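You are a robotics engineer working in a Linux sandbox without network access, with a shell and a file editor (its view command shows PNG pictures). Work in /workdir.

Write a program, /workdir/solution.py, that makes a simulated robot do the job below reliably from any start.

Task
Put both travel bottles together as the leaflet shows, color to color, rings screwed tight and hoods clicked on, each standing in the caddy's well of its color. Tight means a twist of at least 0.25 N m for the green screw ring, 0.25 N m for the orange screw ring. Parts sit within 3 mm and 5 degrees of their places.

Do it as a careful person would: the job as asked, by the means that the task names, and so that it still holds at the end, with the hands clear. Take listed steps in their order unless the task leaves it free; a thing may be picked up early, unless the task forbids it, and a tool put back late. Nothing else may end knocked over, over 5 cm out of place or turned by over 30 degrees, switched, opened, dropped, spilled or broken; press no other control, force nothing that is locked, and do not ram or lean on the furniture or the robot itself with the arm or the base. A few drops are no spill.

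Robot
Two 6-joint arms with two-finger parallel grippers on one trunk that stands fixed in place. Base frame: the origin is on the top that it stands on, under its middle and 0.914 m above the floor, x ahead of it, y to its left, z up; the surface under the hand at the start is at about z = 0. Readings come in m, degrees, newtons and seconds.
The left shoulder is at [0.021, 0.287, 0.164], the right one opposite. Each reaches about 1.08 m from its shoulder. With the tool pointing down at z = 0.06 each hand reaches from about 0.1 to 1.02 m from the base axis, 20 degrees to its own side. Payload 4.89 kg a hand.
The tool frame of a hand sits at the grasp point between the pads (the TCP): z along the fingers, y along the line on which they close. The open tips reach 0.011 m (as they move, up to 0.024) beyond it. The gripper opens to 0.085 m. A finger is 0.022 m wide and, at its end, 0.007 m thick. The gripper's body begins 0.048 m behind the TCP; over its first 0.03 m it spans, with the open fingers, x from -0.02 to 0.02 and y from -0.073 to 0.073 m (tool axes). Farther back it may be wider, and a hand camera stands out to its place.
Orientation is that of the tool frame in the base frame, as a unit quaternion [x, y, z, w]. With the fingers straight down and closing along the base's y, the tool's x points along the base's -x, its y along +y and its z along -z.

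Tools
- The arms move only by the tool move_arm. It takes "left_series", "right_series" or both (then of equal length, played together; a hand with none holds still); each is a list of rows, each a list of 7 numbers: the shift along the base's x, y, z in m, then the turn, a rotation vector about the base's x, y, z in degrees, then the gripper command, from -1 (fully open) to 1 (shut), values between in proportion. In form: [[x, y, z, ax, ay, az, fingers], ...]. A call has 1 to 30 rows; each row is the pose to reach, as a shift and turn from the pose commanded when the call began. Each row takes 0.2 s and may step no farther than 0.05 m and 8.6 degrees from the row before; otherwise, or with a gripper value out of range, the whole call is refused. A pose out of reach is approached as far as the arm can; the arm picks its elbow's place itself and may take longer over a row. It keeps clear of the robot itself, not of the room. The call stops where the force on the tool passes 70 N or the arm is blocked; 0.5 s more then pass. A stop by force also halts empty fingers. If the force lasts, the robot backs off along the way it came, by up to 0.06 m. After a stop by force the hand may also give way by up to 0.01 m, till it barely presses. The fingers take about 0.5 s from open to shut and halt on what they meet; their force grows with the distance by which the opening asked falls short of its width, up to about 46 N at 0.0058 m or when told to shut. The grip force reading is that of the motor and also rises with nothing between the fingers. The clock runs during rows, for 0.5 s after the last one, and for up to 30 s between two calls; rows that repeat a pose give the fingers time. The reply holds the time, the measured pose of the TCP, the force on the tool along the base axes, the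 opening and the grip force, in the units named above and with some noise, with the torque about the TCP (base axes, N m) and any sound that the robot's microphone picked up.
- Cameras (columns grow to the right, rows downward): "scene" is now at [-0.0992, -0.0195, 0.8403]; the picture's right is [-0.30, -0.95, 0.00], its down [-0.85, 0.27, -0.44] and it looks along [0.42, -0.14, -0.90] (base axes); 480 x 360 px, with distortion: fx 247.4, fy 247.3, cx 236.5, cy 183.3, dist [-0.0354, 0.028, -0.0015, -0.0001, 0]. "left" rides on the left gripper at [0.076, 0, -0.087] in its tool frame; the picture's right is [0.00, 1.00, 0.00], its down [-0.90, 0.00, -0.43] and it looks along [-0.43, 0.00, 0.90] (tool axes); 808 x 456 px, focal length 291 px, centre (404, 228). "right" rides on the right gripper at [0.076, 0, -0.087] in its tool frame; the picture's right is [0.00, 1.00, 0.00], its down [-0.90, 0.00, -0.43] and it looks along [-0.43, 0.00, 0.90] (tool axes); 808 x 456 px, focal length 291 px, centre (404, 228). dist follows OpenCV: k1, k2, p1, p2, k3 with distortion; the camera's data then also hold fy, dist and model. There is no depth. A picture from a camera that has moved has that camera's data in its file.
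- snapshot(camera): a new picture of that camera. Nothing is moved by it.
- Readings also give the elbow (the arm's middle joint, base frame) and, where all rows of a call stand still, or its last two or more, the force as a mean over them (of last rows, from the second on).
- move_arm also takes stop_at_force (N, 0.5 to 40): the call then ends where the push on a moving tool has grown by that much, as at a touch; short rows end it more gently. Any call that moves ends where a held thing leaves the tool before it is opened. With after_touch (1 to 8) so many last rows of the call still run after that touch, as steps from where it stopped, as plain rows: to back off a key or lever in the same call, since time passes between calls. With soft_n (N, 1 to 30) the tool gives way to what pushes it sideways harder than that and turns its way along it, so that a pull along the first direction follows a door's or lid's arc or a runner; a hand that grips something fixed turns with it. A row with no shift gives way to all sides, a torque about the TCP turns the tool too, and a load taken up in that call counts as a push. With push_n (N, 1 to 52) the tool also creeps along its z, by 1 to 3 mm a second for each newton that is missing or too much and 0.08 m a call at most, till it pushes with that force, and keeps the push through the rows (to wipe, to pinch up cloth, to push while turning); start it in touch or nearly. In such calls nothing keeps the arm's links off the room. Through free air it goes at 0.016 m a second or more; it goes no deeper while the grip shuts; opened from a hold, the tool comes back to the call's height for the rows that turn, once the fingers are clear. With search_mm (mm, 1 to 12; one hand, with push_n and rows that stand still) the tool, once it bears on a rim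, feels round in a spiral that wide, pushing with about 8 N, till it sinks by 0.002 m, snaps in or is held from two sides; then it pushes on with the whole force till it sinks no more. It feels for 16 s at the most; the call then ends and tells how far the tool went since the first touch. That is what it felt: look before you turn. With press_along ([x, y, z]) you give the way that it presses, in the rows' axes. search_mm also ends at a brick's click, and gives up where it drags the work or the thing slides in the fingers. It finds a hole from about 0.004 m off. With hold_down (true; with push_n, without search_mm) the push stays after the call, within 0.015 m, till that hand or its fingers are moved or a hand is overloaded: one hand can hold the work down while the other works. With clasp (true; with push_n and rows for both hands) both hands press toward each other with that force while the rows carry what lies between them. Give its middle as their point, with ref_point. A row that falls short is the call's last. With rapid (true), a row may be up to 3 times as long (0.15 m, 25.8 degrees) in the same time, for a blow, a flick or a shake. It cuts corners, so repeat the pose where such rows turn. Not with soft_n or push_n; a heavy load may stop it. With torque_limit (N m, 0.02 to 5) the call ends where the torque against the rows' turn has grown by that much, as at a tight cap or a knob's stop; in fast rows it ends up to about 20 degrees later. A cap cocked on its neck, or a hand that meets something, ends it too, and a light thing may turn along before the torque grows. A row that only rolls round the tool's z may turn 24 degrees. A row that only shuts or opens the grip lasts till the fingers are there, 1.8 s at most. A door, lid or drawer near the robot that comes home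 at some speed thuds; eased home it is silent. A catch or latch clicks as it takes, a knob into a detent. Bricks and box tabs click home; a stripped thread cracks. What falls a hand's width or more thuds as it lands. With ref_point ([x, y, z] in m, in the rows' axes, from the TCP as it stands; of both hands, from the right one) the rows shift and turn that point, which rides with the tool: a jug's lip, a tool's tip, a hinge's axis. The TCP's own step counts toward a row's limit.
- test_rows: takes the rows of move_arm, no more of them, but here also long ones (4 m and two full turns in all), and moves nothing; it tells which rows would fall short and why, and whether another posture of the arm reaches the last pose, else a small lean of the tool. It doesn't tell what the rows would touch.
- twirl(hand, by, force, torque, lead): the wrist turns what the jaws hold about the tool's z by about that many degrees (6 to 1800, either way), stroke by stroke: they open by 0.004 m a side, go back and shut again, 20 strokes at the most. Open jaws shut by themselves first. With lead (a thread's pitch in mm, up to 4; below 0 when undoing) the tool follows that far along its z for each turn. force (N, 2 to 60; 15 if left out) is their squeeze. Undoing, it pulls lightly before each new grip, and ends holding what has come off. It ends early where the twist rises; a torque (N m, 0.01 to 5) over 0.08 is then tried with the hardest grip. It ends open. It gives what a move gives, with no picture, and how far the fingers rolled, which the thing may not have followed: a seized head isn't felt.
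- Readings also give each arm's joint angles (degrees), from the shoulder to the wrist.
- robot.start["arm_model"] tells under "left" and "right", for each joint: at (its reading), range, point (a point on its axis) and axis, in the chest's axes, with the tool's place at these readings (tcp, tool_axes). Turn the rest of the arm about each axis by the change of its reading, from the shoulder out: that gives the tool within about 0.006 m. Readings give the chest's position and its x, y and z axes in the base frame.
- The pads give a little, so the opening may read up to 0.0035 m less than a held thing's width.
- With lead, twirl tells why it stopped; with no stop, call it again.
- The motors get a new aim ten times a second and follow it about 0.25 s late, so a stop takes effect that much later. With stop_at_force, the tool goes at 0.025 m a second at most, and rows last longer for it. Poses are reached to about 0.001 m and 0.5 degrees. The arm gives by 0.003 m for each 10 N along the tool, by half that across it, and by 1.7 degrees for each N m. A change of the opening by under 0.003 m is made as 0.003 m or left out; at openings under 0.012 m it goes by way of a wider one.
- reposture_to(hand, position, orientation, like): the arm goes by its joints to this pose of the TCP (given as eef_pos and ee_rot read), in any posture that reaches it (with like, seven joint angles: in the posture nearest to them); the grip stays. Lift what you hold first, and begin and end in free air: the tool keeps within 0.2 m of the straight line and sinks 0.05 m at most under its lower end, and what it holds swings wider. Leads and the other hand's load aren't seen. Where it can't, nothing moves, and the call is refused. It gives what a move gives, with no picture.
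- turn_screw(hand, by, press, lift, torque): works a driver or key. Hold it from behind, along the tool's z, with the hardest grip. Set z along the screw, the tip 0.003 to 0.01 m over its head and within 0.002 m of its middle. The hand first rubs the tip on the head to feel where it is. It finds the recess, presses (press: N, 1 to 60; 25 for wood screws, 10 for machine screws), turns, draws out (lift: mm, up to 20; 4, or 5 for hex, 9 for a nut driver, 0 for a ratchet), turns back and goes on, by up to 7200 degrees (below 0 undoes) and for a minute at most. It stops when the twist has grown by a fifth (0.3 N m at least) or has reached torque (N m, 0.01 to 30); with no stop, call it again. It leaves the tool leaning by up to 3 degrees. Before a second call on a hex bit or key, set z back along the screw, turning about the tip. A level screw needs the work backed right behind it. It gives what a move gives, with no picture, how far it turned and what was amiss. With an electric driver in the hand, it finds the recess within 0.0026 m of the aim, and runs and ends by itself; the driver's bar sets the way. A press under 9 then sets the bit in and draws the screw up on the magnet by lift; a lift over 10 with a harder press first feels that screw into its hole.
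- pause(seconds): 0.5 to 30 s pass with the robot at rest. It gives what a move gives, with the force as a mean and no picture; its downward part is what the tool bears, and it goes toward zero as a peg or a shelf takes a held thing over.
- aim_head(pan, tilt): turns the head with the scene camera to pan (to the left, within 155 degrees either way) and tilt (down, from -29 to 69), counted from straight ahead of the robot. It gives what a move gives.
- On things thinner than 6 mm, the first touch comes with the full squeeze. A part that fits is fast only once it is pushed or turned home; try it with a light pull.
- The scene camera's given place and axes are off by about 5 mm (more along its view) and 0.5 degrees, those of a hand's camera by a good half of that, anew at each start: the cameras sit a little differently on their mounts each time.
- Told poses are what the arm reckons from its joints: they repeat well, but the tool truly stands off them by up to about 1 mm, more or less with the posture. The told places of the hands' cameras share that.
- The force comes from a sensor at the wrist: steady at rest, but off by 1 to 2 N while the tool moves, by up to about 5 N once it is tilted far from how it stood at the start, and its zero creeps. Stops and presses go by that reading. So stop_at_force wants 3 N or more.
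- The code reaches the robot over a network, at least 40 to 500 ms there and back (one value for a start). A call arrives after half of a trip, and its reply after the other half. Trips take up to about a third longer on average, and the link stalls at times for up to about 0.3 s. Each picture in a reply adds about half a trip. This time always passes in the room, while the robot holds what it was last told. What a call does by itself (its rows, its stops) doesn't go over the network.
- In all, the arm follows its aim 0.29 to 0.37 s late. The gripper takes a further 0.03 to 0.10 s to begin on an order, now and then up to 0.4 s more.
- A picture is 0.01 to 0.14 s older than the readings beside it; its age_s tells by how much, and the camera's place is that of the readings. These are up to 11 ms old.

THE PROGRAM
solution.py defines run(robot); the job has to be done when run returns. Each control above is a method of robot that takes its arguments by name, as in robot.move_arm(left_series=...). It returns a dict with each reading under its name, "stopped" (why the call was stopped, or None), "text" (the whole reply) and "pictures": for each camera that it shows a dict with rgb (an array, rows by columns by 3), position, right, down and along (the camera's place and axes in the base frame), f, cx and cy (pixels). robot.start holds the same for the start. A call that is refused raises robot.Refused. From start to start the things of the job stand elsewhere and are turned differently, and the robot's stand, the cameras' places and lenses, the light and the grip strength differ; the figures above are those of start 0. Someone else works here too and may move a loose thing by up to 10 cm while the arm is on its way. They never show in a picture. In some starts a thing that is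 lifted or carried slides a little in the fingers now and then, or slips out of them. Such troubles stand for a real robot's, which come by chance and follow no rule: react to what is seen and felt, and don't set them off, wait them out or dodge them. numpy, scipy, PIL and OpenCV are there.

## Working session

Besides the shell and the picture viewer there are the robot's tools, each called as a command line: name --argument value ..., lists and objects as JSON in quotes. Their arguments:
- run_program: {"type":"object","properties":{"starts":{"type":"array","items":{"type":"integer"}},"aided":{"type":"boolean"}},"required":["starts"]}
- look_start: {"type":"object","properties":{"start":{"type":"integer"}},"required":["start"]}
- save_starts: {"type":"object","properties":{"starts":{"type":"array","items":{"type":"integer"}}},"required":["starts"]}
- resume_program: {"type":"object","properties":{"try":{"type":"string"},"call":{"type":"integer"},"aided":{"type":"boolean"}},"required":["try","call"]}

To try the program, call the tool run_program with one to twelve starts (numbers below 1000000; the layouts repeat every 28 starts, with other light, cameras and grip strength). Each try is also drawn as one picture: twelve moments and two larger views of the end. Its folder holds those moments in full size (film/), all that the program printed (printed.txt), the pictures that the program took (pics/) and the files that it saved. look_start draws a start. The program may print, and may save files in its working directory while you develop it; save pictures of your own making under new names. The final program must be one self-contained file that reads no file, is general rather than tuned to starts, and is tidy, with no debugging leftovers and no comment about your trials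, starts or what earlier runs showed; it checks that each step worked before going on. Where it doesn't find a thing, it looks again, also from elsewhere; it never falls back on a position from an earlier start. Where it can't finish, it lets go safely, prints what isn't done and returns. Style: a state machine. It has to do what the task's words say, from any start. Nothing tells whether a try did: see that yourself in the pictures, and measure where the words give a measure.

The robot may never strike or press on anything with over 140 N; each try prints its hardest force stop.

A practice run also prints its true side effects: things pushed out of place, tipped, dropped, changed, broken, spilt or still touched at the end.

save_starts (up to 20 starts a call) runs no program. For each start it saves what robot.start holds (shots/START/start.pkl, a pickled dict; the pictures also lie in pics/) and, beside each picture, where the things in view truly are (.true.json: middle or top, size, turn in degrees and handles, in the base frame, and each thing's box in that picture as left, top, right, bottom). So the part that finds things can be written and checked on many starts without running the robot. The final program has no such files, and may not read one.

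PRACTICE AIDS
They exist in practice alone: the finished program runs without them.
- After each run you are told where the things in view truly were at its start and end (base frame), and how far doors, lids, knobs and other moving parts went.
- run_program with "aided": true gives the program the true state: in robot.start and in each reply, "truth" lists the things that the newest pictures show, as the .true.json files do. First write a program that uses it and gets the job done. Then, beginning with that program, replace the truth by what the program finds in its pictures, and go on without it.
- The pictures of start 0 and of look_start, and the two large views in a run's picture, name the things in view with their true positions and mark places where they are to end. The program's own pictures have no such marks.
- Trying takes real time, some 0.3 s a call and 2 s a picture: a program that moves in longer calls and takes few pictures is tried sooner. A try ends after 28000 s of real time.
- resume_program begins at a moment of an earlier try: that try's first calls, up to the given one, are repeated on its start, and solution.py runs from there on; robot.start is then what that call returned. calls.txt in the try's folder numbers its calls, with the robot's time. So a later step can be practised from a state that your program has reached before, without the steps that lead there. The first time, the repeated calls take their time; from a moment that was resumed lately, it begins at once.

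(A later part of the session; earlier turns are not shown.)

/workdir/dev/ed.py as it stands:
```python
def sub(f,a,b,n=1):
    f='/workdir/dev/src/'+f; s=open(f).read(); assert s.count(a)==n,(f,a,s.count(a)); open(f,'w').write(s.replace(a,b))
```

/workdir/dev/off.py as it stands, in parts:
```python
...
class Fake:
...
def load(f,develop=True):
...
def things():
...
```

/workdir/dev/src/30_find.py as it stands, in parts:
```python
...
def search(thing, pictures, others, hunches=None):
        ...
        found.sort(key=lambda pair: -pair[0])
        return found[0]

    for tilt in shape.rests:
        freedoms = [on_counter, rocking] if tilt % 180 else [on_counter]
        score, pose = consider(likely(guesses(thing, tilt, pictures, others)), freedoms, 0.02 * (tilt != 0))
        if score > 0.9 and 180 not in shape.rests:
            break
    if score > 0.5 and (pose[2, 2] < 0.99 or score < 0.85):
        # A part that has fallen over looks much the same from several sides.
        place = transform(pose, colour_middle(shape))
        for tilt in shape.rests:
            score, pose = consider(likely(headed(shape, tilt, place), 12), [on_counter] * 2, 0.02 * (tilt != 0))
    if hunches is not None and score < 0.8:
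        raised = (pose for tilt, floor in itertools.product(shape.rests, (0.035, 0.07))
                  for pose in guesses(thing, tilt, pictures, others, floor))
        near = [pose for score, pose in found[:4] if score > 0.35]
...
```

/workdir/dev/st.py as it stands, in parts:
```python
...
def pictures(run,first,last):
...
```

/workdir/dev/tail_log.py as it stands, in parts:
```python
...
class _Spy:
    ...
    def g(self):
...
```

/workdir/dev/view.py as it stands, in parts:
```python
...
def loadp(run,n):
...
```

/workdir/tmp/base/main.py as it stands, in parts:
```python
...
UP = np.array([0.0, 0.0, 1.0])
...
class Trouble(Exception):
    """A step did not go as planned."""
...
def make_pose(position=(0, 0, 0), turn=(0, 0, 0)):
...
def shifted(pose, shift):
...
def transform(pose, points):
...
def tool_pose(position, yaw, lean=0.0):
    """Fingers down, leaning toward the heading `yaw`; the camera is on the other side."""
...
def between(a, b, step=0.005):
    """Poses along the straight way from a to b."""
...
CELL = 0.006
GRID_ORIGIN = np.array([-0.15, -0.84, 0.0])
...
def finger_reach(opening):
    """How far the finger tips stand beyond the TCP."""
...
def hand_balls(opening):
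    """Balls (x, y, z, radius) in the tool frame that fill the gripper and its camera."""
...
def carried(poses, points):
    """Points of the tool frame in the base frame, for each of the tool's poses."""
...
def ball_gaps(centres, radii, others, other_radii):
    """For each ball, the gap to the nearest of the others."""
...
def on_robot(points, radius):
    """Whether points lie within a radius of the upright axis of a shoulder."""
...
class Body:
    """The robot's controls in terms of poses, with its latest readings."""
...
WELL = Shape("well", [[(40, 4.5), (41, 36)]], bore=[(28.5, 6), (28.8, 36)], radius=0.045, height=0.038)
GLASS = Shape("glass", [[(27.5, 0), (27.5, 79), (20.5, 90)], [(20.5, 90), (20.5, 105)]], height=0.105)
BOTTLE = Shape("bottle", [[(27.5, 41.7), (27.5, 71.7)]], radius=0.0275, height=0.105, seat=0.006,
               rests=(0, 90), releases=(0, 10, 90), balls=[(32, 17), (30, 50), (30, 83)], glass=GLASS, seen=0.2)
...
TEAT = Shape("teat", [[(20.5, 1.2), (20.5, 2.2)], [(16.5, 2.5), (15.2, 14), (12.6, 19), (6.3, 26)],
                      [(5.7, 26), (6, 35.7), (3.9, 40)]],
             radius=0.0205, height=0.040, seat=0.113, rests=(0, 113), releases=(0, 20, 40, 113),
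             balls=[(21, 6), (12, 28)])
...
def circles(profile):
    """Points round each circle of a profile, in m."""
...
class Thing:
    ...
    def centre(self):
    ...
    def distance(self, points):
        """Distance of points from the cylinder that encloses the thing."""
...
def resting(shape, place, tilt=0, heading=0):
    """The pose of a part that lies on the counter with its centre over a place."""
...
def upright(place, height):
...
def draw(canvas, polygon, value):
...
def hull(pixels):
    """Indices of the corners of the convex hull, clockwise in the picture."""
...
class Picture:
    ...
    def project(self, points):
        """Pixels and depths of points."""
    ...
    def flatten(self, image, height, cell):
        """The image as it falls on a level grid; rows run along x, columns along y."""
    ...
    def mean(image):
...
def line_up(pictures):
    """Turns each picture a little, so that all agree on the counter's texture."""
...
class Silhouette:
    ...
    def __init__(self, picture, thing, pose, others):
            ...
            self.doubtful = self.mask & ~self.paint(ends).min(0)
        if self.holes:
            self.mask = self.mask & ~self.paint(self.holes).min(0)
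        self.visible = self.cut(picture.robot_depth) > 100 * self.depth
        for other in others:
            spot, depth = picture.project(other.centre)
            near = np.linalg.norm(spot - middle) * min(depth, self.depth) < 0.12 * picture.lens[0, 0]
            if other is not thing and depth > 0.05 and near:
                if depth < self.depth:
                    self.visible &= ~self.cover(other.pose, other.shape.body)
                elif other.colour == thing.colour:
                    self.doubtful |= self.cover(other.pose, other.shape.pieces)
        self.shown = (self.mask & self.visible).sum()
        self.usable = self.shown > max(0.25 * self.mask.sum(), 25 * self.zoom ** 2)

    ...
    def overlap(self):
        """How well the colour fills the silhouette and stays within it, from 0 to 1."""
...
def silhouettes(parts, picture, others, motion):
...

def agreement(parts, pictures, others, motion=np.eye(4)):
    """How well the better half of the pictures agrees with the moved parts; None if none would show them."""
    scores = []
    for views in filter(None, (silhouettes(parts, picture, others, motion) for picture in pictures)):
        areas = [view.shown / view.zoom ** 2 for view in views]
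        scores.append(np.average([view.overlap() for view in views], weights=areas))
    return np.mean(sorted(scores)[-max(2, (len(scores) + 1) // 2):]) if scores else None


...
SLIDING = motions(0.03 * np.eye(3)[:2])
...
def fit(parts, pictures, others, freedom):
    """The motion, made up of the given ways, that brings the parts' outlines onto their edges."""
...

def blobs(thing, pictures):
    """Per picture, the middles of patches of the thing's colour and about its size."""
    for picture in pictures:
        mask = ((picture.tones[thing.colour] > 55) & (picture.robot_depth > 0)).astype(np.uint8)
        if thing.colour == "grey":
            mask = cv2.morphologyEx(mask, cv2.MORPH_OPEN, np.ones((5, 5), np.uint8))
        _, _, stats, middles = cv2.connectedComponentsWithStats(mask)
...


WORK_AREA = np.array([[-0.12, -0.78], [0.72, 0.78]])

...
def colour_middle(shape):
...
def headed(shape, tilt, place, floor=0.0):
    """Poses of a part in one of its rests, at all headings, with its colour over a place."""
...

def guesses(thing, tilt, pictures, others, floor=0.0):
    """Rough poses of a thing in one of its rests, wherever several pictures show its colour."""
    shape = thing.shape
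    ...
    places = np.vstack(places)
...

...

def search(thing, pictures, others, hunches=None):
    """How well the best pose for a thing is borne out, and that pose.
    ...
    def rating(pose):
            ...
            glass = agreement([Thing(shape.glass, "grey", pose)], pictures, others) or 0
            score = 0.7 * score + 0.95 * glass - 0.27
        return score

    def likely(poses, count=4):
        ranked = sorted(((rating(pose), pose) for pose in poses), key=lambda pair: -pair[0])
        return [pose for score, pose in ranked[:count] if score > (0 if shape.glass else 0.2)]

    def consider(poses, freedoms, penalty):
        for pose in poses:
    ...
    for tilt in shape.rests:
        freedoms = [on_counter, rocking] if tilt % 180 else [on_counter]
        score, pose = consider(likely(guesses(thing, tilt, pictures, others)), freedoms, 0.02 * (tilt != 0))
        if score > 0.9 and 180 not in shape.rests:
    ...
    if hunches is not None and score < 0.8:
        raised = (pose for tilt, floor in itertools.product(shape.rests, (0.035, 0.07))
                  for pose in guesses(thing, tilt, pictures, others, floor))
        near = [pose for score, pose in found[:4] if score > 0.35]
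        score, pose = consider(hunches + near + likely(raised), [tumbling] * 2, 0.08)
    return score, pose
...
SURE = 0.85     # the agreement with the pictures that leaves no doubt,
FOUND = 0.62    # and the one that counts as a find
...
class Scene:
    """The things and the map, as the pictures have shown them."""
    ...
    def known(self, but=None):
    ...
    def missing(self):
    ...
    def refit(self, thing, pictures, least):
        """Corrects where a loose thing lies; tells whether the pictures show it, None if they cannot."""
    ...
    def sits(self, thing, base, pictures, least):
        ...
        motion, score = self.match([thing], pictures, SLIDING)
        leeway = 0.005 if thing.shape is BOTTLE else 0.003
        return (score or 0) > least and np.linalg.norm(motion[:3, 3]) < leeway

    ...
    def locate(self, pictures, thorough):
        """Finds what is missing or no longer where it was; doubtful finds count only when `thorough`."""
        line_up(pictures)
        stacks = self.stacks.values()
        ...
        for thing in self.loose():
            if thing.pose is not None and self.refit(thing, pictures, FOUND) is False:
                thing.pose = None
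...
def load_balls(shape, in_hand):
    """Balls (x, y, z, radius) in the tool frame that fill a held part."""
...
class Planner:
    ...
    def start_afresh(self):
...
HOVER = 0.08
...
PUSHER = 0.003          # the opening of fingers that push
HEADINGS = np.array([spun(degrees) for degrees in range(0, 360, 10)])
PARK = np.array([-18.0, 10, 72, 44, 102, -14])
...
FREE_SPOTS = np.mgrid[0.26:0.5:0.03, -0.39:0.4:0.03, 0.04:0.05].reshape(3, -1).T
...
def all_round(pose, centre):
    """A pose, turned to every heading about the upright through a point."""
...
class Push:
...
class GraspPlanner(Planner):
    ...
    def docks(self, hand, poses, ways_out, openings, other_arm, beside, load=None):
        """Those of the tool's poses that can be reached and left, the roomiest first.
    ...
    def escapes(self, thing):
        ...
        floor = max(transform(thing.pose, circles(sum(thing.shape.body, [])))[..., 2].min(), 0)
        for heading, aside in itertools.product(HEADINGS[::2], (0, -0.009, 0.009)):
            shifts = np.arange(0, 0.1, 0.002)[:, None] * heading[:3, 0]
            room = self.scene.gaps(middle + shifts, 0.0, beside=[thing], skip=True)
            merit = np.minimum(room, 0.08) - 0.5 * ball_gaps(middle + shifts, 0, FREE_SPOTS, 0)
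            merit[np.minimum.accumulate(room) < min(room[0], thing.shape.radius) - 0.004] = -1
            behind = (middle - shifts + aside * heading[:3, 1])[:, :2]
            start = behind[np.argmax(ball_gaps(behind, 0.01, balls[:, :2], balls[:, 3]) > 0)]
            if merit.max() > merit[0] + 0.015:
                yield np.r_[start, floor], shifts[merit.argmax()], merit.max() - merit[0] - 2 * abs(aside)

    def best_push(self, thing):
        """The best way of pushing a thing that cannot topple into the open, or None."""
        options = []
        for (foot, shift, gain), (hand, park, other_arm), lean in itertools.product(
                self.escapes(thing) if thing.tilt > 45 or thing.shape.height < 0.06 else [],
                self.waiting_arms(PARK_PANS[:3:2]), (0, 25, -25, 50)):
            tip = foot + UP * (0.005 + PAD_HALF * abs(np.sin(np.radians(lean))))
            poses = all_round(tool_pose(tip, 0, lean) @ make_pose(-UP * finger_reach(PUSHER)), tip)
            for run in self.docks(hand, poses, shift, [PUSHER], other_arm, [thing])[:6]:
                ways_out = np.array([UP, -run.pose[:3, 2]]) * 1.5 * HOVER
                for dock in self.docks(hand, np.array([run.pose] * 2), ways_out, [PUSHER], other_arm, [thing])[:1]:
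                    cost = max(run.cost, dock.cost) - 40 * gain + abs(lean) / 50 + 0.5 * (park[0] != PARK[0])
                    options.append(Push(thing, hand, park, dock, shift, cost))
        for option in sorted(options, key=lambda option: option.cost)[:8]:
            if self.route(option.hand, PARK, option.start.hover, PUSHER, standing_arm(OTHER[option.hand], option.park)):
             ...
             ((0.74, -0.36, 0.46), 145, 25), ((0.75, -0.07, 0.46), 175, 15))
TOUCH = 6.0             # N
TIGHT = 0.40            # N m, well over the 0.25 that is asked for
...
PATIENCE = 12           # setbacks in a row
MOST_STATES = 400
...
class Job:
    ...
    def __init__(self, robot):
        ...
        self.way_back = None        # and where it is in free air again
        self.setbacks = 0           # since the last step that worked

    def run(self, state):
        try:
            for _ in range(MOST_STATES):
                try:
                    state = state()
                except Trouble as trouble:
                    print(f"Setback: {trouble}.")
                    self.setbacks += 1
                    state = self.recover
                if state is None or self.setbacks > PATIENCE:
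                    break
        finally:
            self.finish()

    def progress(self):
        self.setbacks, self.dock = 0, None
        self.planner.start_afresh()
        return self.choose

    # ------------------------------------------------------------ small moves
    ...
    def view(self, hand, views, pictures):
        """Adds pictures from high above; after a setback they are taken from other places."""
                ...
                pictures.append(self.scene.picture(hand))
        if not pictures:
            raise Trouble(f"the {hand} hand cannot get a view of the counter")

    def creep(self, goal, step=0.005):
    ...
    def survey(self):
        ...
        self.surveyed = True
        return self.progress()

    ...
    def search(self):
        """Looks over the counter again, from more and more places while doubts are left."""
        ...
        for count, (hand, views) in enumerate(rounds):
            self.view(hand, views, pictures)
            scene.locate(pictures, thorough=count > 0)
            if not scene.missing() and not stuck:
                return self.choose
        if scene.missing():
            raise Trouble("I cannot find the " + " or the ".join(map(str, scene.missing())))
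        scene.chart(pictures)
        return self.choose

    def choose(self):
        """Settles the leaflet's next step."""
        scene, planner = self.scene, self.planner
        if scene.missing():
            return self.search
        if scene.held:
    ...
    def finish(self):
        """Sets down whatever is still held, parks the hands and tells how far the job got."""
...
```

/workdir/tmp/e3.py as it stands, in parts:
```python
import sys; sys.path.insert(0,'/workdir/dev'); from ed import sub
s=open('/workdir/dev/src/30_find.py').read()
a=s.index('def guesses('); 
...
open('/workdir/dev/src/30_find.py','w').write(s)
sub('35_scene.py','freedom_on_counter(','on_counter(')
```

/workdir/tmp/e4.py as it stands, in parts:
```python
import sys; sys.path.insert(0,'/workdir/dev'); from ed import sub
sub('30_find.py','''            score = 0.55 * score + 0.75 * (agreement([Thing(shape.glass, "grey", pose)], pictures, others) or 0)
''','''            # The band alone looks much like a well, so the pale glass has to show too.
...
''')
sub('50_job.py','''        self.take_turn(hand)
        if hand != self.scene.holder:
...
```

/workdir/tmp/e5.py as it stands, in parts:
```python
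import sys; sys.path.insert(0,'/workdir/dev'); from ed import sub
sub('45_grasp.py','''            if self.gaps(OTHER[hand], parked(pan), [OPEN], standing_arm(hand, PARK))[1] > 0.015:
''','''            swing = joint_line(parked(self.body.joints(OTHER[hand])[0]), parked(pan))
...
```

```bash
cd /workdir; python3 - <<'E'
import collections,numpy as np
for f in ('tmp/o76a.txt','tmp/o76b.txt'):
    by=collections.defaultdict(list)
    for l in open(f):
        l=l.split()
        if '|' in l and not l[10].startswith('99'): by[l[2],l[3]].append([int(x.split(',')[1]) for x in l[8:]])
    for k,v in sorted(by.items()):
        v=np.array(v); print(k,len(v),'median',np.median(v,0),'p90',np.percentile(v,90,0).round(),'max',v.max(0))
E
grep -n "ERR\|search" runs/028_start40/log.txt | grep -i "bottle" | head; sed -n '/truly/,$p' runs/028_start40/printed.txt | head -5
```

```text
('bottle', '0') 56 median [4. 4. 4. 4. 5. 5. 7.] p90 [5. 5. 6. 6. 7. 7. 8.] max [ 7  7  7  7  7  7 11]
('hood', '0') 56 median [5.  4.5 4.  4.  3.  2.  5.5] p90 [10.  9.  9.  9. 10. 10. 16.] max [24 22 18 18 20 23 25]
('ring', '0') 56 median [ 6.  6.  6.  6. 14. 15. 17.] p90 [ 8. 10. 10.  9. 16. 16. 18.] max [12 13 13 13 17 17 20]
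('teat', '0') 56 median [4.  5.  4.5 4.  4.  4.  3. ] p90 [8. 8. 8. 8. 8. 8. 8.] max [11 11 11 11 11 12 11]
('vent', '0') 55 median [3. 3. 3. 3. 3. 2. 3.] p90 [4. 4. 4. 4. 4. 4. 5.] max [5 5 6 6 6 5 6]
('vent', '74') 1 median [20. 20. 20. 20. 20. 20. 20.] p90 [20. 20. 20. 20. 20. 20. 20.] max [20 20 20 20 20 20 20]
('bottle', '0') 20 median [4. 4. 4. 4. 6. 6. 7.] p90 [ 7.  7.  7.  7.  8.  8. 10.] max [12 12 12 12 12 17 15]
('bottle', '90') 23 median [ 5.  5.  5.  5.  7.  8. 12.] p90 [13. 13. 13. 15. 14. 14. 15.] max [21 21 21 21 21 21 22]
('hood', '0') 18 median [4.  3.5 3.5 4.  4.  3.  5. ] p90 [ 7.  7.  7.  8.  8.  8. 13.] max [11 11 11 11 11  8 17]
('hood', '108') 16 median [ 4.   4.   4.   4.   4.5  6.  11.5] p90 [ 8.  8.  8.  8.  9. 12. 18.] max [10 13 13 13 19 19 25]
('hood', '180') 4 median [11.  9.  9.  9.  7.  9. 14.] p90 [15. 14. 14. 14. 16. 17. 20.] max [16 14 14 14 20 20 23]
('ring', '0') 31 median [ 6.  7.  7.  6. 15. 15. 17.] p90 [ 9.  9.  9.  8. 16. 17. 19.] max [10 10 11  9 17 18 21]
('ring', '180') 5 median [11. 12. 12. 12. 17. 19. 20.] p90 [12. 13. 14. 14. 19. 20. 21.] max [12 14 14 14 19 20 21]
('teat', '0') 27 median [5. 5. 4. 4. 4. 4. 3.] p90 [ 8.  7.  7.  7.  7.  9. 10.] max [ 8  8  8  8 10 10 12]
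('teat', '113') 13 median [9. 9. 9. 9. 9. 9. 9.] p90 [10. 11. 12. 12. 11. 11. 12.] max [11 11 14 17 12 12 12]
('vent', '0') 21 median [4. 4. 4. 4. 4. 4. 4.] p90 [6. 6. 6. 6. 6. 6. 7.] max [10 10 10 10 10 10 10]
('vent', '140') 3 median [14. 14. 14. 12. 14. 15. 16.] p90 [15. 15. 15. 14. 15. 15. 18.] max [15 15 15 14 15 15 18]
('vent', '74') 26 median [18. 18. 18. 18. 19. 19. 19.] p90 [21. 21. 21. 21. 21. 21. 21.] max [23 23 23 23 23 23 23]
36:   fit  green bottle dof 2 score 0.63 moved 0.2 0.1 0.0 foot 0.2 0.1 0.0 tilt 0.0 ERR 0.9 0.1 -0.5 tilt 0 yaw 98.0
41:   fit  green bottle dof 2 score 0.81 moved 0.0 0.2 0.0 foot 0.0 0.2 0.0 tilt 0.0 ERR 0.9 0.3 -0.5 tilt 0 yaw 98.0
57:   search green bottle  1.01 426.1 -64.1 52.5 tilt 0
63:   fit  green bottle dof 2 score 0.65 moved 0.1 0.1 0.0 foot 0.1 0.1 0.0 tilt 0.0 ERR 0.2 0.0 -0.5 tilt 0 yaw 94.0
68:   fit  green bottle dof 2 score 0.80 moved 0.2 0.0 0.0 foot 0.2 0.0 0.0 tilt 0.0 ERR 0.4 0.0 -0.5 tilt 0 yaw 94.0
73:   fit  green bottle dof 4 score 0.74 moved 0.4 0.0 -0.3 foot 0.5 0.2 -0.3 tilt 0.3 ERR 1.1 0.9 -0.6 tilt 0 yaw 94.0
74:   fit  green bottle dof 4 score 0.74 moved 1.4 1.1 3.8 foot 1.0 0.7 3.8 tilt 0.6 ERR 2.1 2.0 -4.5 tilt 0 yaw 94.0
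75:   fit  green bottle dof 4 score 0.76 moved 3.1 2.9 5.1 foot 1.9 1.4 5.1 tilt 2.1 ERR 3.8 3.7 -11.2 tilt 0 yaw 94.0
76:   fit  green bottle dof 4 score 0.76 moved 5.0 5.0 5.7 foot 2.7 2.2 5.8 tilt 3.9 ERR 5.7 5.8 -18.6 tilt 0 yaw 94.0
88:   search green bottle  0.97 420.9 17.0 26.7 tilt 90
```

```bash
cd /workdir; cat > tmp/t77.py <<'E'
"""Band and glass agreement for bottles in wells and for empty wells."""
import sys; sys.path.insert(0,'/workdir/dev')
from st import *
def ev(tag,sc,pics,T):
    sc.held=None
    for col,stack in sc.stacks.items():
        w=stack[0]
        if w.pose is None or len(stack)>2: continue
        b=[t for t in sc.things if t.shape is BOTTLE and t.colour==col][0]; old=b.pose
        tr=[t for t in T if col+' travel' in t['name']]
        inw=bool(tr) and np.linalg.norm(np.array(tr[0]['centre'])[:2]-w.centre[:2])<0.006 and abs(tr[0]['centre'][2]-0.059)<0.003
        if not tr and len(stack)>1: continue
        b.pose=upright(w.centre,BOTTLE.seat); oth=sc.known(but=b)
        m=fit([b],pics,oth,SLIDING); s=agreement([b],pics,oth,m); g=agreement([Thing(GLASS,'grey',b.pose)],pics,oth,m)
        b.pose=old
        if s is not None: print(tag,len(pics),col,int(inw),'%.2f %.2f %.1f'%(s,g or 0,1000*np.linalg.norm(m[:3,3])),flush=True)
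for run in sys.argv[1:]:
    fs=sorted(glob.glob('/workdir/runs/%s/p*.pkl'%run)); D=[pickle.load(open(f,'rb')) for f in fs]; st=[d['state'] for d in D]
    i=0
    while i<len(st):
        j=i
        while j<len(st) and st[j]==st[i]: j+=1
        few=min(len(s) for s in D[i]['stacks'].values())<2
        if st[i]=='verify' and few:
            p,sc=loadp(run,i+1); ev('V'+run[:3]+run[-3:]+':%d'%(i+1),sc,[p],p.truth or [])
        if st[i]=='search' and j-i>=6 and few:
            pics,_,T=pictures(run,i+1,i+6); line_up(pics); ev('R'+run[:3]+run[-3:]+':%d'%(i+1),loadp(run,min(j+1,len(st)))[1],pics,T)
        if st[i]=='survey':
            pics,_,T=pictures(run,1,17); line_up(pics); ev('S'+run[:3]+run[-3:],loadp(run,j+1)[1],pics,T)
        i=j
E
export OMP_NUM_THREADS=1
python3 tmp/t77.py $(ls runs | grep -E '^0(27|28)_') > tmp/o77a.txt 2>&1 &
python3 tmp/t77.py $(ls runs | grep -E '^0(29|31)_') > tmp/o77b.txt 2>&1; wait
python3 - <<'E'
import numpy as np,collections
by=collections.defaultdict(list)
for l in list(open('/workdir/tmp/o77a.txt'))+list(open('/workdir/tmp/o77b.txt')):
    l=l.split()
    if len(l)==7: by[l[0][0],l[3]].append((*map(float,l[4:]),l[0],l[2]))
    else: print(l)
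for k,v in sorted(by.items()):
    a=np.array([x[:3] for x in v]); r=0.7*a[:,0]+0.95*a[:,1]-0.27
    print(k,len(v),'band',np.percentile(a[:,0],[0,10,50,90,100]).round(2),'glass',np.percentile(a[:,1],[0,10,50,90,100]).round(2),'rating',np.percentile(r,[0,10,50,90,100]).round(2))
    o=np.argsort(r); print('    ',[v[i] for i in (o[:4] if k[1]=='1' else o[-4:])])
E
```

```text
['Traceback', '(most', 'recent', 'call', 'last):']
['File', '"/workdir/tmp/t77.py",', 'line', '29,', 'in', '<module>']
['pics,_,T=pictures(run,1,17);', 'line_up(pics);', "ev('S'+run[:3]+run[-3:],loadp(run,j+1)[1],pics,T)"]
['~~~~~^^^^^^^^^']
['File', '"/workdir/dev/view.py",', 'line', '4,', 'in', 'loadp']
["d=pickle.load(open((glob.glob('/workdir/runs/%s/p%03d.pkl'%(run,n))+glob.glob('/workdir/runs/%s*/p%03d.pkl'%(run,n)))[0],'rb'))"]
['~~~~~~~~~~~~~~~~~~~~~~~~~~~~~~~~~~~~~~~~~~~~~~~~~~~~~~~~~~~~~~~~~~~~~~~~~~~~~~~~~~~~~~~~~~~~~~~~~~^^^']
['IndexError:', 'list', 'index', 'out', 'of', 'range']
('R', '0') 104 band [0.22 0.48 0.68 0.83 0.91] glass [0.17 0.26 0.33 0.4  0.45] rating [0.15 0.4  0.51 0.63 0.74]
     [(0.9, 0.31, 10.7, 'R031t65:35', 'orange'), (0.88, 0.33, 7.3, 'R027t34:27', 'green'), (0.91, 0.36, 7.7, 'R028t48:36', 'green'), (0.89, 0.41, 6.8, 'R028t48:27', 'green')]
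('R', '1') 48 band [0.9  0.95 0.99 1.   1.  ] glass [0.2  0.24 0.45 0.6  0.67] rating [0.61 0.65 0.84 0.99 1.07]
     [(0.99, 0.2, 0.6, 'R028t49:137', 'orange'), (0.98, 0.22, 0.7, 'R028t49:165', 'orange'), (0.99, 0.22, 0.3, 'R028t47:102', 'orange'), (0.98, 0.23, 0.3, 'R028t49:69', 'orange')]
('S', '0') 94 band [0.38 0.55 0.68 0.79 0.85] glass [0.26 0.29 0.33 0.38 0.41] rating [0.31 0.4  0.53 0.6  0.66]
     [(0.77, 0.37, 8.9, 'S031t71', 'orange'), (0.79, 0.36, 3.5, 'S031t65', 'green'), (0.85, 0.32, 7.1, 'S031t67', 'orange'), (0.82, 0.38, 4.7, 'S029t53', 'green')]
('V', '0') 39 band [0.   0.15 0.74 0.99 0.99] glass [0.12 0.16 0.26 0.36 0.42] rating [-0.02  0.07  0.47  0.69  0.74]
     [(0.97, 0.3, 3.9, 'V031t68:29', 'orange'), (0.99, 0.3, 5.9, 'V029t62:29', 'orange'), (0.96, 0.35, 4.7, 'V029t55:29', 'orange'), (0.99, 0.33, 3.9, 'V028t43:29', 'orange')]
('V', '1') 128 band [0.44 0.82 0.96 0.98 1.  ] glass [0.13 0.25 0.44 0.62 0.79] rating [0.53 0.63 0.78 0.98 1.09]
     [(0.97, 0.13, 1.2, 'V027t31:34', 'green'), (0.82, 0.27, 1.5, 'V031t70:77', 'orange'), (0.95, 0.18, 0.4, 'V029t59:45', 'green'), (0.91, 0.21, 0.8, 'V031t69:34', 'green')]
```

```bash
cd /workdir; cat tmp/o77?.txt | awk 'NF==7 && $4==1 {print substr($1,1,1), $7, $5, $1}' | sort -k2 -n | tail -14; echo; cat tmp/o77?.txt | awk 'NF==7 && $4==0 && $7<5 && ($5>0.75 || substr($1,1,1)=="V") {print}' | sort -k7 -n | head -30; grep -n "sits.*bottle\|SEAT\|TROUBLE\|forced\|DROP" runs/031_start74/log.txt | head -30
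```

```text
V 1.3 0.96 V027t33:93
V 1.3 0.97 V031t66:55
V 1.4 0.95 V029t57:33
V 1.4 0.97 V029t52:45
V 1.5 0.82 V031t70:77
V 1.5 0.90 V027t35:29
V 1.5 0.94 V029t55:34
V 1.5 0.97 V029t58:34
V 1.7 0.87 V031t64:34
V 1.7 0.96 V027t28:95
V 1.7 0.96 V028t45:33
V 2.9 0.76 V027t37:34
V 2.9 0.95 V028t51:34
R 3.9 0.96 R031t71:140

V027t29:28 1 orange 0 0.15 0.17 0.0
V027t31:29 1 orange 0 0.31 0.41 0.0
V027t32:29 1 orange 0 0.27 0.18 0.0
V027t36:29 1 orange 0 0.08 0.27 0.0
V027t38:29 1 orange 0 0.13 0.38 0.0
V028t42:29 1 orange 0 0.28 0.16 0.0
V028t44:28 1 orange 0 0.32 0.21 0.0
V028t47:38 1 green 0 0.23 0.26 0.0
V028t49:65 1 green 0 0.37 0.19 0.0
V028t50:28 1 orange 0 0.26 0.35 0.0
V029t54:28 1 orange 0 0.24 0.15 0.0
V029t57:28 1 orange 0 0.13 0.17 0.0
V029t58:29 1 orange 0 0.00 0.42 0.0
V029t59:29 1 orange 0 0.29 0.42 0.0
V029t60:29 1 orange 0 0.32 0.17 0.0
V029t63:29 1 orange 0 0.34 0.13 0.0
V031t64:29 1 orange 0 0.21 0.26 0.0
S029t60 17 green 0 0.77 0.36 2.0
V031t65:29 1 orange 0 0.88 0.33 2.2
R028t49:69 6 green 0 0.87 0.21 2.5
S031t65 17 green 0 0.79 0.36 3.5
V028t43:29 1 orange 0 0.99 0.33 3.9
V031t68:29 1 orange 0 0.97 0.30 3.9
S027t35 17 green 0 0.78 0.34 4.0
S029t63 17 green 0 0.76 0.33 4.0
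S027t32 17 green 0 0.78 0.34 4.1
V027t37:29 1 orange 0 0.88 0.36 4.2
R028t49:137 6 green 0 0.79 0.17 4.4
V027t35:29 1 orange 0 0.99 0.25 4.5
S029t53 17 green 0 0.82 0.38 4.7
19:   sits green bottle False 
20:   sits orange bottle False 
53:DROP green bottle 339.4 -174.2 168.6
54:TROUBLE the left arm was stopped on its way: dev drop
68:   sits green bottle False 
77:   sits green bottle False 
85:TROUBLE the hand met something on its way behind the green bottle
131:   sits green bottle False 
155:SEAT #168 real 500
171:   sits orange bottle True 
173:TROUBLE I find no clear grasp for a bottle
185:TROUBLE I find no clear grasp for a bottle
219:TROUBLE the hand met something on its way behind the green bottle
233:TROUBLE I find no clear grasp for a bottle
264:   sits green bottle True 
303:SEAT #325 real 941
319:TROUBLE the blue vent does not sit in its place
347:TROUBLE I find no clear grasp for a vent
387:TROUBLE the fingers did not get a good grip on the blue vent
419:TROUBLE I cannot find the blue vent
465:TROUBLE I cannot find the blue vent
513:TROUBLE I cannot find the blue vent
560:TROUBLE I cannot find the blue vent
607:TROUBLE I cannot find the blue vent
```

```bash
cd /workdir; sed -i "s|g=agreement(\[Thing(GLASS,'grey',b.pose)\],pics,oth,m)|V=[v.overlap() for p in pics for v in silhouettes([b],p,oth,m)]; g=np.mean(V) if V else 0|; s|if st\[i\]=='verify' and few|if 0|; s|if st\[i\]=='survey':|if st[i]=='survey' and j<len(st):|; s|pics,_,T=pictures(run,i+1,i+6); line_up(pics); ev('R'+run\[:3\]+run\[-3:\]+':%d'%(i+1),loadp(run,min(j+1,len(st)))\[1\],pics,T)|pics,_,T=pictures(run,i+1,min(j,i+12)); line_up(pics); [ev('R'+run[:3]+run[-3:]+':%d'%(i+1),loadp(run,min(j+1,len(st)))[1],pics[:n],T) for n in sorted({6,len(pics)})]|" tmp/t77.py
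export OMP_NUM_THREADS=1
python3 tmp/t77.py $(ls runs | grep -E '^0(27|28)_') > tmp/o77a.txt 2>&1 &
python3 tmp/t77.py $(ls runs | grep -E '^0(29|31)_') > tmp/o77b.txt 2>&1; wait
cat tmp/o77?.txt | awk 'NF==7 && $4==1 {print}' | sort -k6 -n | head -8; echo; cat tmp/o77?.txt | awk 'NF==7 && $4==0 {print}' | sort -k6 -n | tail -12;  cat tmp/o77?.txt | awk 'NF==7 && $4==0 && $7<5 {print}' | sort -k5 -n | tail -8
```

```text
R027t28:71 6 orange 1 0.92 0.72 0.3
R031t74:73 6 orange 1 0.91 0.72 1.0
R028t40:113 6 orange 1 0.93 0.73 0.1
R031t74:73 12 orange 1 0.93 0.74 1.0
R031t71:140 12 orange 1 0.95 0.78 4.0
R028t40:82 6 orange 1 0.98 0.79 0.2
R027t28:71 12 orange 1 0.95 0.81 0.7
R031t71:140 6 orange 1 0.95 0.82 4.3

R027t30:34 6 green 0 0.76 0.60 11.3
R028t41:40 12 orange 0 0.86 0.60 15.6
R028t41:40 6 orange 0 0.81 0.61 15.6
R029t61:30 12 orange 0 0.81 0.61 14.4
R028t49:82 6 green 0 0.83 0.62 8.4
R031t71:140 12 green 0 0.83 0.62 11.2
R028t48:36 6 green 0 0.90 0.66 7.8
R028t49:137 12 green 0 0.87 0.66 9.2
R028t49:165 6 green 0 0.88 0.67 8.8
R028t40:113 6 green 0 0.86 0.69 14.9
R031t71:84 6 green 0 0.85 0.71 18.5
R028t49:191 6 green 0 0.87 0.80 8.1
S029t60 17 green 0 0.77 0.43 2.0
S027t32 17 green 0 0.78 0.49 4.1
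S027t35 17 green 0 0.78 0.49 4.0
R028t49:137 6 green 0 0.79 0.49 3.5
S031t65 17 green 0 0.79 0.52 3.5
S029t53 17 green 0 0.82 0.47 4.7
R031t72:39 6 green 0 0.85 0.53 4.9
R028t49:69 6 green 0 0.87 0.53 2.7
```

```bash
cd /workdir; grep 031t74 tmp/o77b.txt; sed -n 233,268p runs/031_start74/log.txt | grep -v "^   #" | cut -c1-170; cat tmp/o77?.txt | awk 'NF==7 && $4==1 {print}' | sort -k5 -n | head -5
```

```text
S031t74 17 green 0 0.67 0.44 6.9
S031t74 17 orange 0 0.71 0.45 7.0
R031t74:30 6 green 0 0.69 0.44 8.0
R031t74:30 6 orange 0 0.70 0.44 8.2
R031t74:30 12 green 0 0.66 0.45 7.9
R031t74:30 12 orange 0 0.66 0.43 9.2
R031t74:73 6 green 0 0.64 0.40 3.8
R031t74:73 6 orange 1 0.91 0.72 1.0
R031t74:73 12 green 0 0.73 0.43 4.1
R031t74:73 12 orange 1 0.93 0.74 1.0
TROUBLE I find no clear grasp for a bottle
RECOVER #249 real 734
GLANCE #249 real 734
SEARCH #249 real 734
CHOOSE #261 real 765
NUDGE #261 real 769
   green bottle 591.0 -593.6 27.2 tilt 90 right tool 50 shift -49.0 84.9 0.0 cost 6.1
SEARCH #272 real 807
   sits green bottle True 
R031t70:53 6 orange 1 0.90 0.88 0.6
R031t74:73 6 orange 1 0.91 0.72 1.0
R027t28:71 6 orange 1 0.92 0.72 0.3
R028t40:113 6 orange 1 0.93 0.73 0.1
R031t74:73 12 orange 1 0.93 0.74 1.0
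```

```bash
cd /workdir; export OMP_NUM_THREADS=1; cat > tmp/t78.py <<'E'
import sys; sys.path.insert(0,'/workdir/dev')
from st import *
run='031_start74'
fs=sorted(glob.glob('/workdir/runs/%s/p*.pkl'%run)); D=[pickle.load(open(f,'rb')) for f in fs]
k=[i for i,d in enumerate(D) if len(d['stacks']['green'])>1][0]; print(k,[d['state'][:3] for d in D[k-8:k+2]])
pics,_,T=pictures(run,k-5,k); line_up(pics); sc=loadp(run,k+1)[1]
w,b=sc.stacks['green']; oth=sc.known(but=b); m=fit([b],pics,oth,SLIDING)
print(m[:3,3],[[round(v.overlap(),2) for v in silhouettes([b],p,oth,m)] for p in pics])
E
python3 tmp/t78.py
```

```text
115 ['sea', 'sea', 'sea', 'sea', 'sea', 'sea', 'sea', 'sea', 'sea', 'sea']
[-0.0047 -0.0009  0.    ] [[np.float64(0.91)], [np.float64(0.34)], [np.float64(0.79)], [], [np.float64(0.13)], []]
```

```bash
cd /workdir; rm -rf tmp/src_before_032; cp -r dev/src tmp/src_before_032; python3 - <<'E'
import sys,re; sys.path.insert(0,'/workdir/dev')
from ed import sub
s=open('/workdir/dev/src/30_find.py').read()
a=s.index('def blobs('); b=s.index('WORK_AREA =')
s=s[:a]+s[b:]
a=s.index('def guesses('); b=s.index('def search(')
s=s[:a]+'''def unexplained(colour, picture, others):
    """The pixels of a colour that no known thing accounts for."""
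    mask = np.float32((picture.tones[colour] > 55) & (picture.robot_depth > 0))
    for other in others:
        for shape, tint in ((other.shape, other.colour), (other.shape.glass, "grey")):
            for profile in shape.pieces if shape and tint == colour else []:
                pixels, depths = picture.project(transform(other.pose, circles(profile)).reshape(-1, 3))
                if depths.min() > 0.03:
                    draw(mask, pixels[hull(pixels)], 0)
    return mask


def colour_places(thing, tilt, floor, pictures, others):
    """The few places at which the pictures meet on a patch of the thing's colour and size."""
    shape, cell, votes, views = thing.shape, CELL / 2, 0, 2
    height = floor + transform(resting(shape, (0, 0), tilt), colour_middle(shape))[2]
    if shape.glass and not tilt:
        height -= shape.radius      # only the near side of the band shows
    for picture in pictures:
        flat = picture.flatten(unexplained(thing.colour, picture, others), height, cell)
        patch, around = (cv2.GaussianBlur(flat, (0, 0), share * shape.radius / cell) for share in (0.6, 1.5))
        votes += np.maximum(patch - 1.5 * around, 0)
        views += picture.flatten(np.float32(picture.robot_depth > 0), height, cell)
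    votes /= np.sqrt(views)
    peaks = np.argwhere((votes == ndimage.maximum_filter(votes, 9)) & (votes > 0.02))
    peaks = peaks[np.argsort(-votes[tuple(peaks.T)])]
    places = GRID_ORIGIN + np.column_stack([cell * peaks, np.full(len(peaks), height)])
    free = np.all((places[:, :2] > WORK_AREA[0]) & (places[:, :2] < WORK_AREA[1]), axis=1)
    for other in others:
        # The caddy's plate round the wells is as pale as a teat.
        free &= other.distance(places) > (0.02 if (shape, other.shape) == (TEAT, WELL) else 0.004)
    return places[free & ~on_robot(places, 0.075)][:6]


def possible(shape, pose, others):
    """Whether a part at a pose keeps out of the counter, the wells' walls and the robot's feet."""
    points = transform(pose, circles(sum(shape.body, [])))
    in_wall = [np.abs(np.linalg.norm((points - other.centre)[..., :2], axis=-1) - 0.035) < 0.003
               for other in others if other.shape is WELL]
    return (np.all(points[..., 2] > np.where(np.any(in_wall, axis=0), 0.028, -0.006))
            and not on_robot(transform(pose, UP * shape.height / 2), 0.075))


'''+s[b:]
open('/workdir/dev/src/30_find.py','w').write(s)
sub('30_find.py','''                if depth < self.depth:
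                    self.visible''','''                if depth < self.depth or (other.shape, other.colour) == (shape, thing.colour):
                    self.visible''')
sub('30_find.py','''def agreement(parts, pictures, others, motion=np.eye(4)):
    """How well the better half of the pictures agrees with the moved parts; None if none would show them."""''','''def agreement(parts, pictures, others, motion=np.eye(4), share=0.5):
    """How well the better share of the pictures agrees with the moved parts; None if none would show them."""''')
sub('30_find.py','''    return np.mean(sorted(scores)[-max(2, (len(scores) + 1) // 2):]) if scores else None''','''    return np.mean(sorted(scores)[-max(2, int(np.ceil(share * len(scores)))):]) if scores else None''')
sub('30_find.py','''            score = 0.7 * score + 0.95 * glass - 0.27
        return score

    def likely(poses, count=4):''','''            score = 0.7 * score + 0.95 * glass - 0.27
        # Other things can look like a part, and parts seldom get far from the robot.
        return score - max(np.linalg.norm(pose[:2, 3]) - 0.8, 0)

    def likely(poses, count):''')
sub('30_find.py','''    def consider(poses, freedoms, penalty):''','''    def guesses(tilt, floor=0.0):
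        return [pose for place in colour_places(thing, tilt, floor, pictures, others)
                for pose in likely(headed(shape, tilt, place, floor), 2)]

    def consider(poses, freedoms, penalty):''')
sub('30_find.py','''        freedoms = [on_counter, rocking] if tilt % 180 else [on_counter]
        score, pose = consider(likely(guesses(thing, tilt, pictures, others)), freedoms, 0.02 * (tilt != 0))''','''        freedoms = [on_counter, rocking if tilt % 180 else on_counter]
        score, pose = consider(likely(guesses(tilt), 6), freedoms, 0.02 * (tilt != 0))''')
sub('30_find.py','''        raised = (pose for tilt, floor in itertools.product(shape.rests, (0.035, 0.07))
                  for pose in guesses(thing, tilt, pictures, others, floor))
        near = [pose for score, pose in found[:4] if score > 0.35]
        score, pose = consider(hunches + near + likely(raised), [tumbling] * 2, 0.08)''','''        raised = [pose for tilt in shape.rests for floor in (0.035, 0.07) for pose in guesses(tilt, floor)]
        near = [pose for score, pose in found[:4] if score > 0.35]
        score, pose = consider(hunches + near + likely(raised, 4), [tumbling] * 2, 0.08)''')
# B
sub('35_scene.py','''        leeway = 0.005 if thing.shape is BOTTLE else 0.003
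        return (score or 0) > least and np.linalg.norm(motion[:3, 3]) < leeway''','''        if thing.shape is BOTTLE and score:
            # From some sides an empty well looks like the band, so here every picture counts.
            score = min(score, agreement([thing], pictures, self.known(), motion, share=1) / 0.75)
        return (score or 0) > least and np.linalg.norm(motion[:3, 3]) < (0.005 if thing.shape is BOTTLE else 0.003)''')
sub('35_scene.py','''self.refit(thing, pictures, FOUND) is False:''','''self.refit(thing, pictures, SURE if thorough else FOUND) is False:''')
sub('35_scene.py','''        """Finds what is missing or no longer where it was; doubtful finds count only when `thorough`."""
        line_up(pictures)''','''        """Finds what is missing or no longer where it was; when `thorough`, doubts are looked into too."""
        line_up(pictures)''')
# C, D
sub('50_job.py','''        self.setbacks = 0           # since the last step that worked

    def run(self, state):
        try:
            for _ in range(MOST_STATES):
                try:
                    state = state()
                except Trouble as trouble:
                    print(f"Setback: {trouble}.")
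                    self.setbacks += 1
                    state = self.recover
                if state is None or self.setbacks > PATIENCE:
                    break
        finally:
            self.finish()

    def progress(self):
        self.setbacks, self.dock = 0, None
        self.planner.start_afresh()
        return self.choose
''','''        self.record = 0             # the most steps that have been done,
        self.setbacks = 0           # and the setbacks since then

    def run(self, state):
        try:
            for _ in range(MOST_STATES):
                try:
                    state = state()
                except Trouble as trouble:
                    print(f"Setback: {trouble}.")
                    self.setbacks += 1
                    state = self.recover
                self.note_progress()
                if state is None or self.setbacks > PATIENCE:
                    break
        finally:
            self.finish()

    def note_progress(self):
        steps = self.surveyed + sum(map(len, self.scene.stacks.values())) + len(self.fastened)
        if steps > self.record:
            self.record, self.setbacks = steps, 0
            self.planner.start_afresh()
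''')
s=open('/workdir/dev/src/50_job.py').read().replace('return self.progress()','return self.choose'); open('/workdir/dev/src/50_job.py','w').write(s)
sub('50_job.py','''        scene, planner = self.scene, self.planner
        if scene.missing():
            return self.search''','''        scene, planner, self.dock = self.scene, self.planner, None
        if scene.missing():
            return self.search''')
sub('50_job.py','''        if not pictures:
            raise Trouble(f"the {hand} hand cannot get a view of the counter")
''','')
sub('50_job.py','''            self.view(hand, views, pictures)
            scene.locate(pictures, thorough=count > 0)
            if not scene.missing() and not stuck:
                return self.choose
        if scene.missing():''','''            self.view(hand, views, pictures)
            if len(pictures) >= ENOUGH_VIEWS:
                scene.locate(pictures, thorough=count > 0)
                if not scene.missing() and not stuck:
                    return self.choose
        if len(pictures) < ENOUGH_VIEWS:
            raise Trouble("the hands cannot get a view of the counter")
        if scene.missing():''')
sub('50_job.py','''TOUCH = 6.0 ''','''ENOUGH_VIEWS = 3
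TOUCH = 6.0 ''')
# E
sub('45_grasp.py','''        for heading, aside in itertools.product(HEADINGS[::2], (0, -0.009, 0.009)):
            shifts = np.arange(0, 0.1, 0.002)[:, None] * heading[:3, 0]
            room = self.scene.gaps(middle + shifts, 0.0, beside=[thing], skip=True)
            merit = np.minimum(room, 0.08) - 0.5 * ball_gaps(middle + shifts, 0, FREE_SPOTS, 0)
            merit[np.minimum.accumulate(room) < min(room[0], thing.shape.radius) - 0.004] = -1
            behind = (middle - shifts + aside * heading[:3, 1])[:, :2]
            start = behind[np.argmax(ball_gaps(behind, 0.01, balls[:, :2], balls[:, 3]) > 0)]
            if merit.max() > merit[0] + 0.015:
                yield np.r_[start, floor], shifts[merit.argmax()], merit.max() - merit[0] - 2 * abs(aside)
''','''        for heading, aside, back in itertools.product(HEADINGS[::2], (0, -0.009, 0.009), (0.009, 0.016)):
            shifts = np.arange(0, 0.1, 0.002)[:, None] * heading[:3, 0]
            room = self.scene.gaps(middle + shifts, 0.0, beside=[thing], skip=True)
            merit = np.minimum(room, 0.08) - 0.5 * ball_gaps(middle + shifts, 0, FREE_SPOTS, 0)
            gaps = self.scene.gaps(balls[:, :3] + shifts[:, None], balls[:, 3], beside=[thing], skip=True)
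            merit[np.maximum.accumulate(np.any(gaps < np.minimum(gaps[0], 0) - 0.004, axis=1))] = -1
            behind = (middle - shifts + aside * heading[:3, 1])[:, :2]
            start = behind[np.argmax(ball_gaps(behind, back, balls[:, :2], balls[:, 3]) > 0)]
            if merit.max() > merit[0] + 0.015:
                shift = shifts[merit.argmax()] + (back - 0.009) * heading[:3, 0]
                yield np.r_[start, floor], shift, merit.max() - merit[0] - 2 * abs(aside)
''')
sub('45_grasp.py','''        """The best way of pushing a thing that cannot topple into the open, or None."""
        options = []
''','''        """The best way of pushing a thing that cannot topple into the open, or None."""
        def misses(poses):
            return ball_gaps(carried(poses, fingers[:, :3]), fingers[:, 3], balls[:, :3], balls[:, 3]).min(1) > 0.001

        fingers, balls, options = hand_balls(PUSHER), load_balls(thing.shape, thing.pose), []
''')
sub('45_grasp.py','''            for run in self.docks(hand, poses, shift, [PUSHER], other_arm, [thing])[:6]:
                ways_out = np.array([UP, -run.pose[:3, 2]]) * 1.5 * HOVER
                for dock in self.docks(hand, np.array([run.pose] * 2), ways_out, [PUSHER], other_arm, [thing])[:1]:
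                    cost = max(run.cost, dock.cost) - 40 * gain + abs(lean) / 50 + 0.5 * (park[0] != PARK[0])
                    options.append(Push(thing, hand, park, dock, shift, cost))
''','''            for run in self.docks(hand, poses[misses(poses)], shift, [PUSHER], other_arm, [thing])[:6]:
                for way_out in 1.5 * HOVER * np.array([UP, -run.pose[:3, 2]]):
                    if misses(between(run.pose, shifted(run.pose, way_out))).all():
                        options += [Push(thing, hand, park, dock, shift, max(run.cost, dock.cost) + cost) for dock
                                    in self.docks(hand, run.pose[None], way_out, [PUSHER], other_arm, [thing])]
''')
sub('45_grasp.py','''            poses = all_round(tool_pose(tip, 0, lean) @ make_pose(-UP * finger_reach(PUSHER)), tip)
''','''            poses = all_round(tool_pose(tip, 0, lean) @ make_pose(-UP * finger_reach(PUSHER)), tip)
            cost = abs(lean) / 50 + 0.5 * (park[0] != PARK[0]) - 40 * gain
''')
E
python3 dev/build.py dev/tail_log.py; python3 -m pyflakes dev/main.py 2>&1 | head; cat tmp/deads.txt | tr '\n' ' '; cat tmp/t59.py; cat tmp/t74.py
```

```text
python3.13: No module named pyflakes
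027_start28:822 027_start32:307 027_start35:168 027_start36:106 027_start39:132 027_start39:381 028_start41:111 028_start43:648 028_start44:183 028_start47:92 029_start53:238 029_start55:331 029_start55:618 029_start56:111 029_start56:316 029_start56:501 029_start58:226 029_start59:224 029_start60:246 import sys; sys.path.insert(0,'/workdir/dev')
from st import *
for a in sys.argv[1:]:
    run,n=a.split(':'); f='/workdir/runs/%s/s%03d.pkl'%(run,int(n))
    job=state(f); s=a; t0=time.time()
    for k in range(5):
      try:
        r=job.choose(); t=job.transfer
        if r.__name__=='nudge': p=job.push; print(s,'d%d'%job.planner.daring,'PUSH',p.thing,p.thing.centre.round(2),'tilt %.0f'%p.thing.tilt,(1000*p.shift[:2]).round(),'cost %.1f'%p.cost,'%.0fs'%(time.time()-t0),flush=True)
        elif r.__name__=='approach': print(s,'d%d'%job.planner.daring,t.thing,t.thing.centre.round(2),'tilt %.0f'%t.thing.tilt,'F'*t.grip.flipped,'lean %.0f'%degrees_between(-t.pick.pose[:3,2],t.thing.pose[:3,2]),'to',[int(round(degrees_between(x[:3,2],UP))) for x in t.spots],'cost %.1f'%t.cost,'%.0fs'%(time.time()-t0),flush=True)
        else: print(s,r.__name__)
        break
      except Trouble as e: err=e
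    else: print(s,'DEAD',err,[(str(t),t.centre.round(2).tolist(),int(t.tilt)) for t in job.cramped],flush=True)
import sys; sys.path.insert(0,'/workdir/dev')
from st import *
for a in sys.argv[1:]:
    run,n,xy=a.split(':'); job=state('/workdir/runs/%s/s%03d.pkl'%(run,int(n))); sc=job.scene; pl=job.planner
    x=np.array(list(map(float,xy.split(','))))
    th=min([t for t in sc.loose() if t.pose is not None],key=lambda t:np.linalg.norm(t.centre[:2]-x))
    for t in sc.loose():
        if t is not th and t.shape is th.shape and np.linalg.norm(t.centre-th.centre)<0.03: t.pose=None
    print(a,th,th.tilt.round())
    for pl.daring in (0,1,2,3):
        t0=time.time(); p=pl.best_push(th)
        print('  d',pl.daring,p and (p.hand,p.park[0],(1000*p.shift).round(),'tool %.0f'%degrees_between(-p.start.pose[:3,2],UP),(1000*p.start.pose[:3,3]).round(),p.start.pose[:3,1].round(1),'cost %.1f dock %.1f'%(p.cost,p.start.cost)),'%.0fs'%(time.time()-t0),flush=True)
```

```bash
cd /workdir; export OMP_NUM_THREADS=1; sed -i "2i import os,sys\nif os.environ.get('BASE'): sys.path.insert(0,'/workdir/tmp/base'); import main" tmp/t73.py; head -5 tmp/t73.py
R=$(ls runs | grep -E '^0(27|28|29|31)_')
BASE=1 nohup python3 tmp/t73.py $R > tmp/o73base.txt 2>&1 &
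nohup python3 tmp/t73.py $R > tmp/o73new.txt 2>&1 &
sleep 560; wc -l tmp/o73base.txt tmp/o73new.txt
```

```text
"""Search accuracy on recorded searches in which the missing part is not plainly upright."""
import os,sys
if os.environ.get('BASE'): sys.path.insert(0,'/workdir/tmp/base'); import main
import sys; sys.path.insert(0,'/workdir/dev')
from st import *
  111 tmp/o73base.txt
  111 tmp/o73new.txt
  222 total
```

```bash
cd /workdir; pgrep -f t73; cat > tmp/c73.py <<'E'
import sys,numpy as np
A=[l.rstrip() for l in open(sys.argv[1])]; B=[l.rstrip() for l in open(sys.argv[2])]
def pr(l):
    r=l.split('|')[1].split(); return float(r[0]),(int(r[2]) if len(r)>2 else -1),(int(r[4]) if len(r)>2 else 9999),int(r[-1][:-1])
def ok(l):
    s,t,e,_=pr(l); tt=int(l.split('|')[0].split()[-1])
    if tt<0: return s<0.62
    return s>0.62 and e<=5 and abs(t-tt)<12
print(sum(map(ok,A)),sum(map(ok,B)),len(A),'time',sum(pr(l)[3] for l in A),sum(pr(l)[3] for l in B))
for a,b in zip(A,B):
    if not(ok(a) and ok(b)) or pr(b)[0]<pr(a)[0]-0.05: print('ab'[ok(b)] if ok(a)!=ok(b) else '-',a,'||',b.split('|')[1])
E
python3 tmp/c73.py tmp/o73base.txt tmp/o73new.txt
```

```text
104 104 111 time 218 291
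- 027t34 41 12 bottle true z -886 tilt 90 | 0.55 tilt 90 err 1541 6s ||  0.55 tilt 90 err 1540 6s
- 027t34 58 12 vent true z 42 tilt 0 | 0.83 tilt 180 err 360 1s ||  0.65 tilt 33 err 22 3s
- 028t40 36 12 bottle true z 27 tilt 90 | 0.57 tilt 90 err 185 8s ||  0.57 tilt 90 err 185 5s
a 028t40 218 6 hood true z 27 tilt 108 | 0.95 tilt 107 err 2 1s ||  0.89 tilt 0 err 3 1s
- 029t56 181 12 teat true z 88 tilt 0 | 0.48 tilt 114 err 916 1s ||  0.68 tilt 0 err 359 6s
b 031t69 61 12 teat true z 22 tilt 4 | 0.01 tilt 10 err 134 1s ||  0.78 tilt 0 err 3 6s
- 031t71 140 12 bottle true z 59 tilt 0 | 0.51 tilt 90 err 287 6s ||  0.48 tilt 90 err 302 5s
- 031t74 134 12 vent true z 42 tilt 0 | 0.63 tilt 79 err 327 1s ||  0.44 tilt 138 err 708 3s
```

```bash
cd /workdir; export OMP_NUM_THREADS=1; python3 - <<'E'
import sys; sys.path.insert(0,'/workdir/dev')
from ed import sub
sub('30_find.py','(pose[2, 2] < 0.99 or score < 0.85):','(pose[2, 2] < 0.99 or score < 0.92):')
E
python3 dev/build.py dev/tail_log.py
cat > tmp/t79.py <<'E'
"""Natural surveys: finds of all things from the first 16 pictures, and the best false find of each kind."""
import os,sys
if os.environ.get('BASE'): sys.path.insert(0,'/workdir/tmp/base'); import main
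sys.path.insert(0,'/workdir/dev')
from st import *
for run in sys.argv[2:]:
    pics,cams,T=pictures(run,1,24); pics=[p for p in pics if p.state=='survey']
    sc=Scene(Body(Fake(pics[-1].reading))); sc.cameras=cams; t0=time.time()
    sc.locate(pics[:16],True); s=run
    for n in (0,1):
        bad=[(str(t),None if t.pose is None else err(t,T).round().tolist()) for t in sc.things if t.pose is None or np.linalg.norm(err(t,T)[:2])>2.5]
        s+=' %s %.0fs'%(bad,time.time()-t0)
        if not n: t0=time.time(); sc.locate(pics,True)
    if sys.argv[1]=='ghost':
        for k in (2,3,4,5,6,7,8,10):
            th=sc.things[k]; g=Thing(th.shape,th.colour); sco,pose=search(g,pics[4:16],sc.known(),[])
            if sco>0.5: s+=' | %s %.2f %s t%.0f'%(g,sco,Thing(g.shape,'',pose).centre.round(2),Thing(g.shape,'',pose).tilt)
    print(s,flush=True)
E
R=$(ls runs | grep -E '^0(28|29|31)_' | tail -28)
BASE=1 nohup python3 tmp/t79.py ghost $R > tmp/o79base.txt 2>&1 &
nohup python3 tmp/t79.py ghost $R > tmp/o79new.txt 2>&1 &
sleep 570; wc -l tmp/o79base.txt tmp/o79new.txt
```

```text
  11 tmp/o79base.txt
  10 tmp/o79new.txt
  21 total
```

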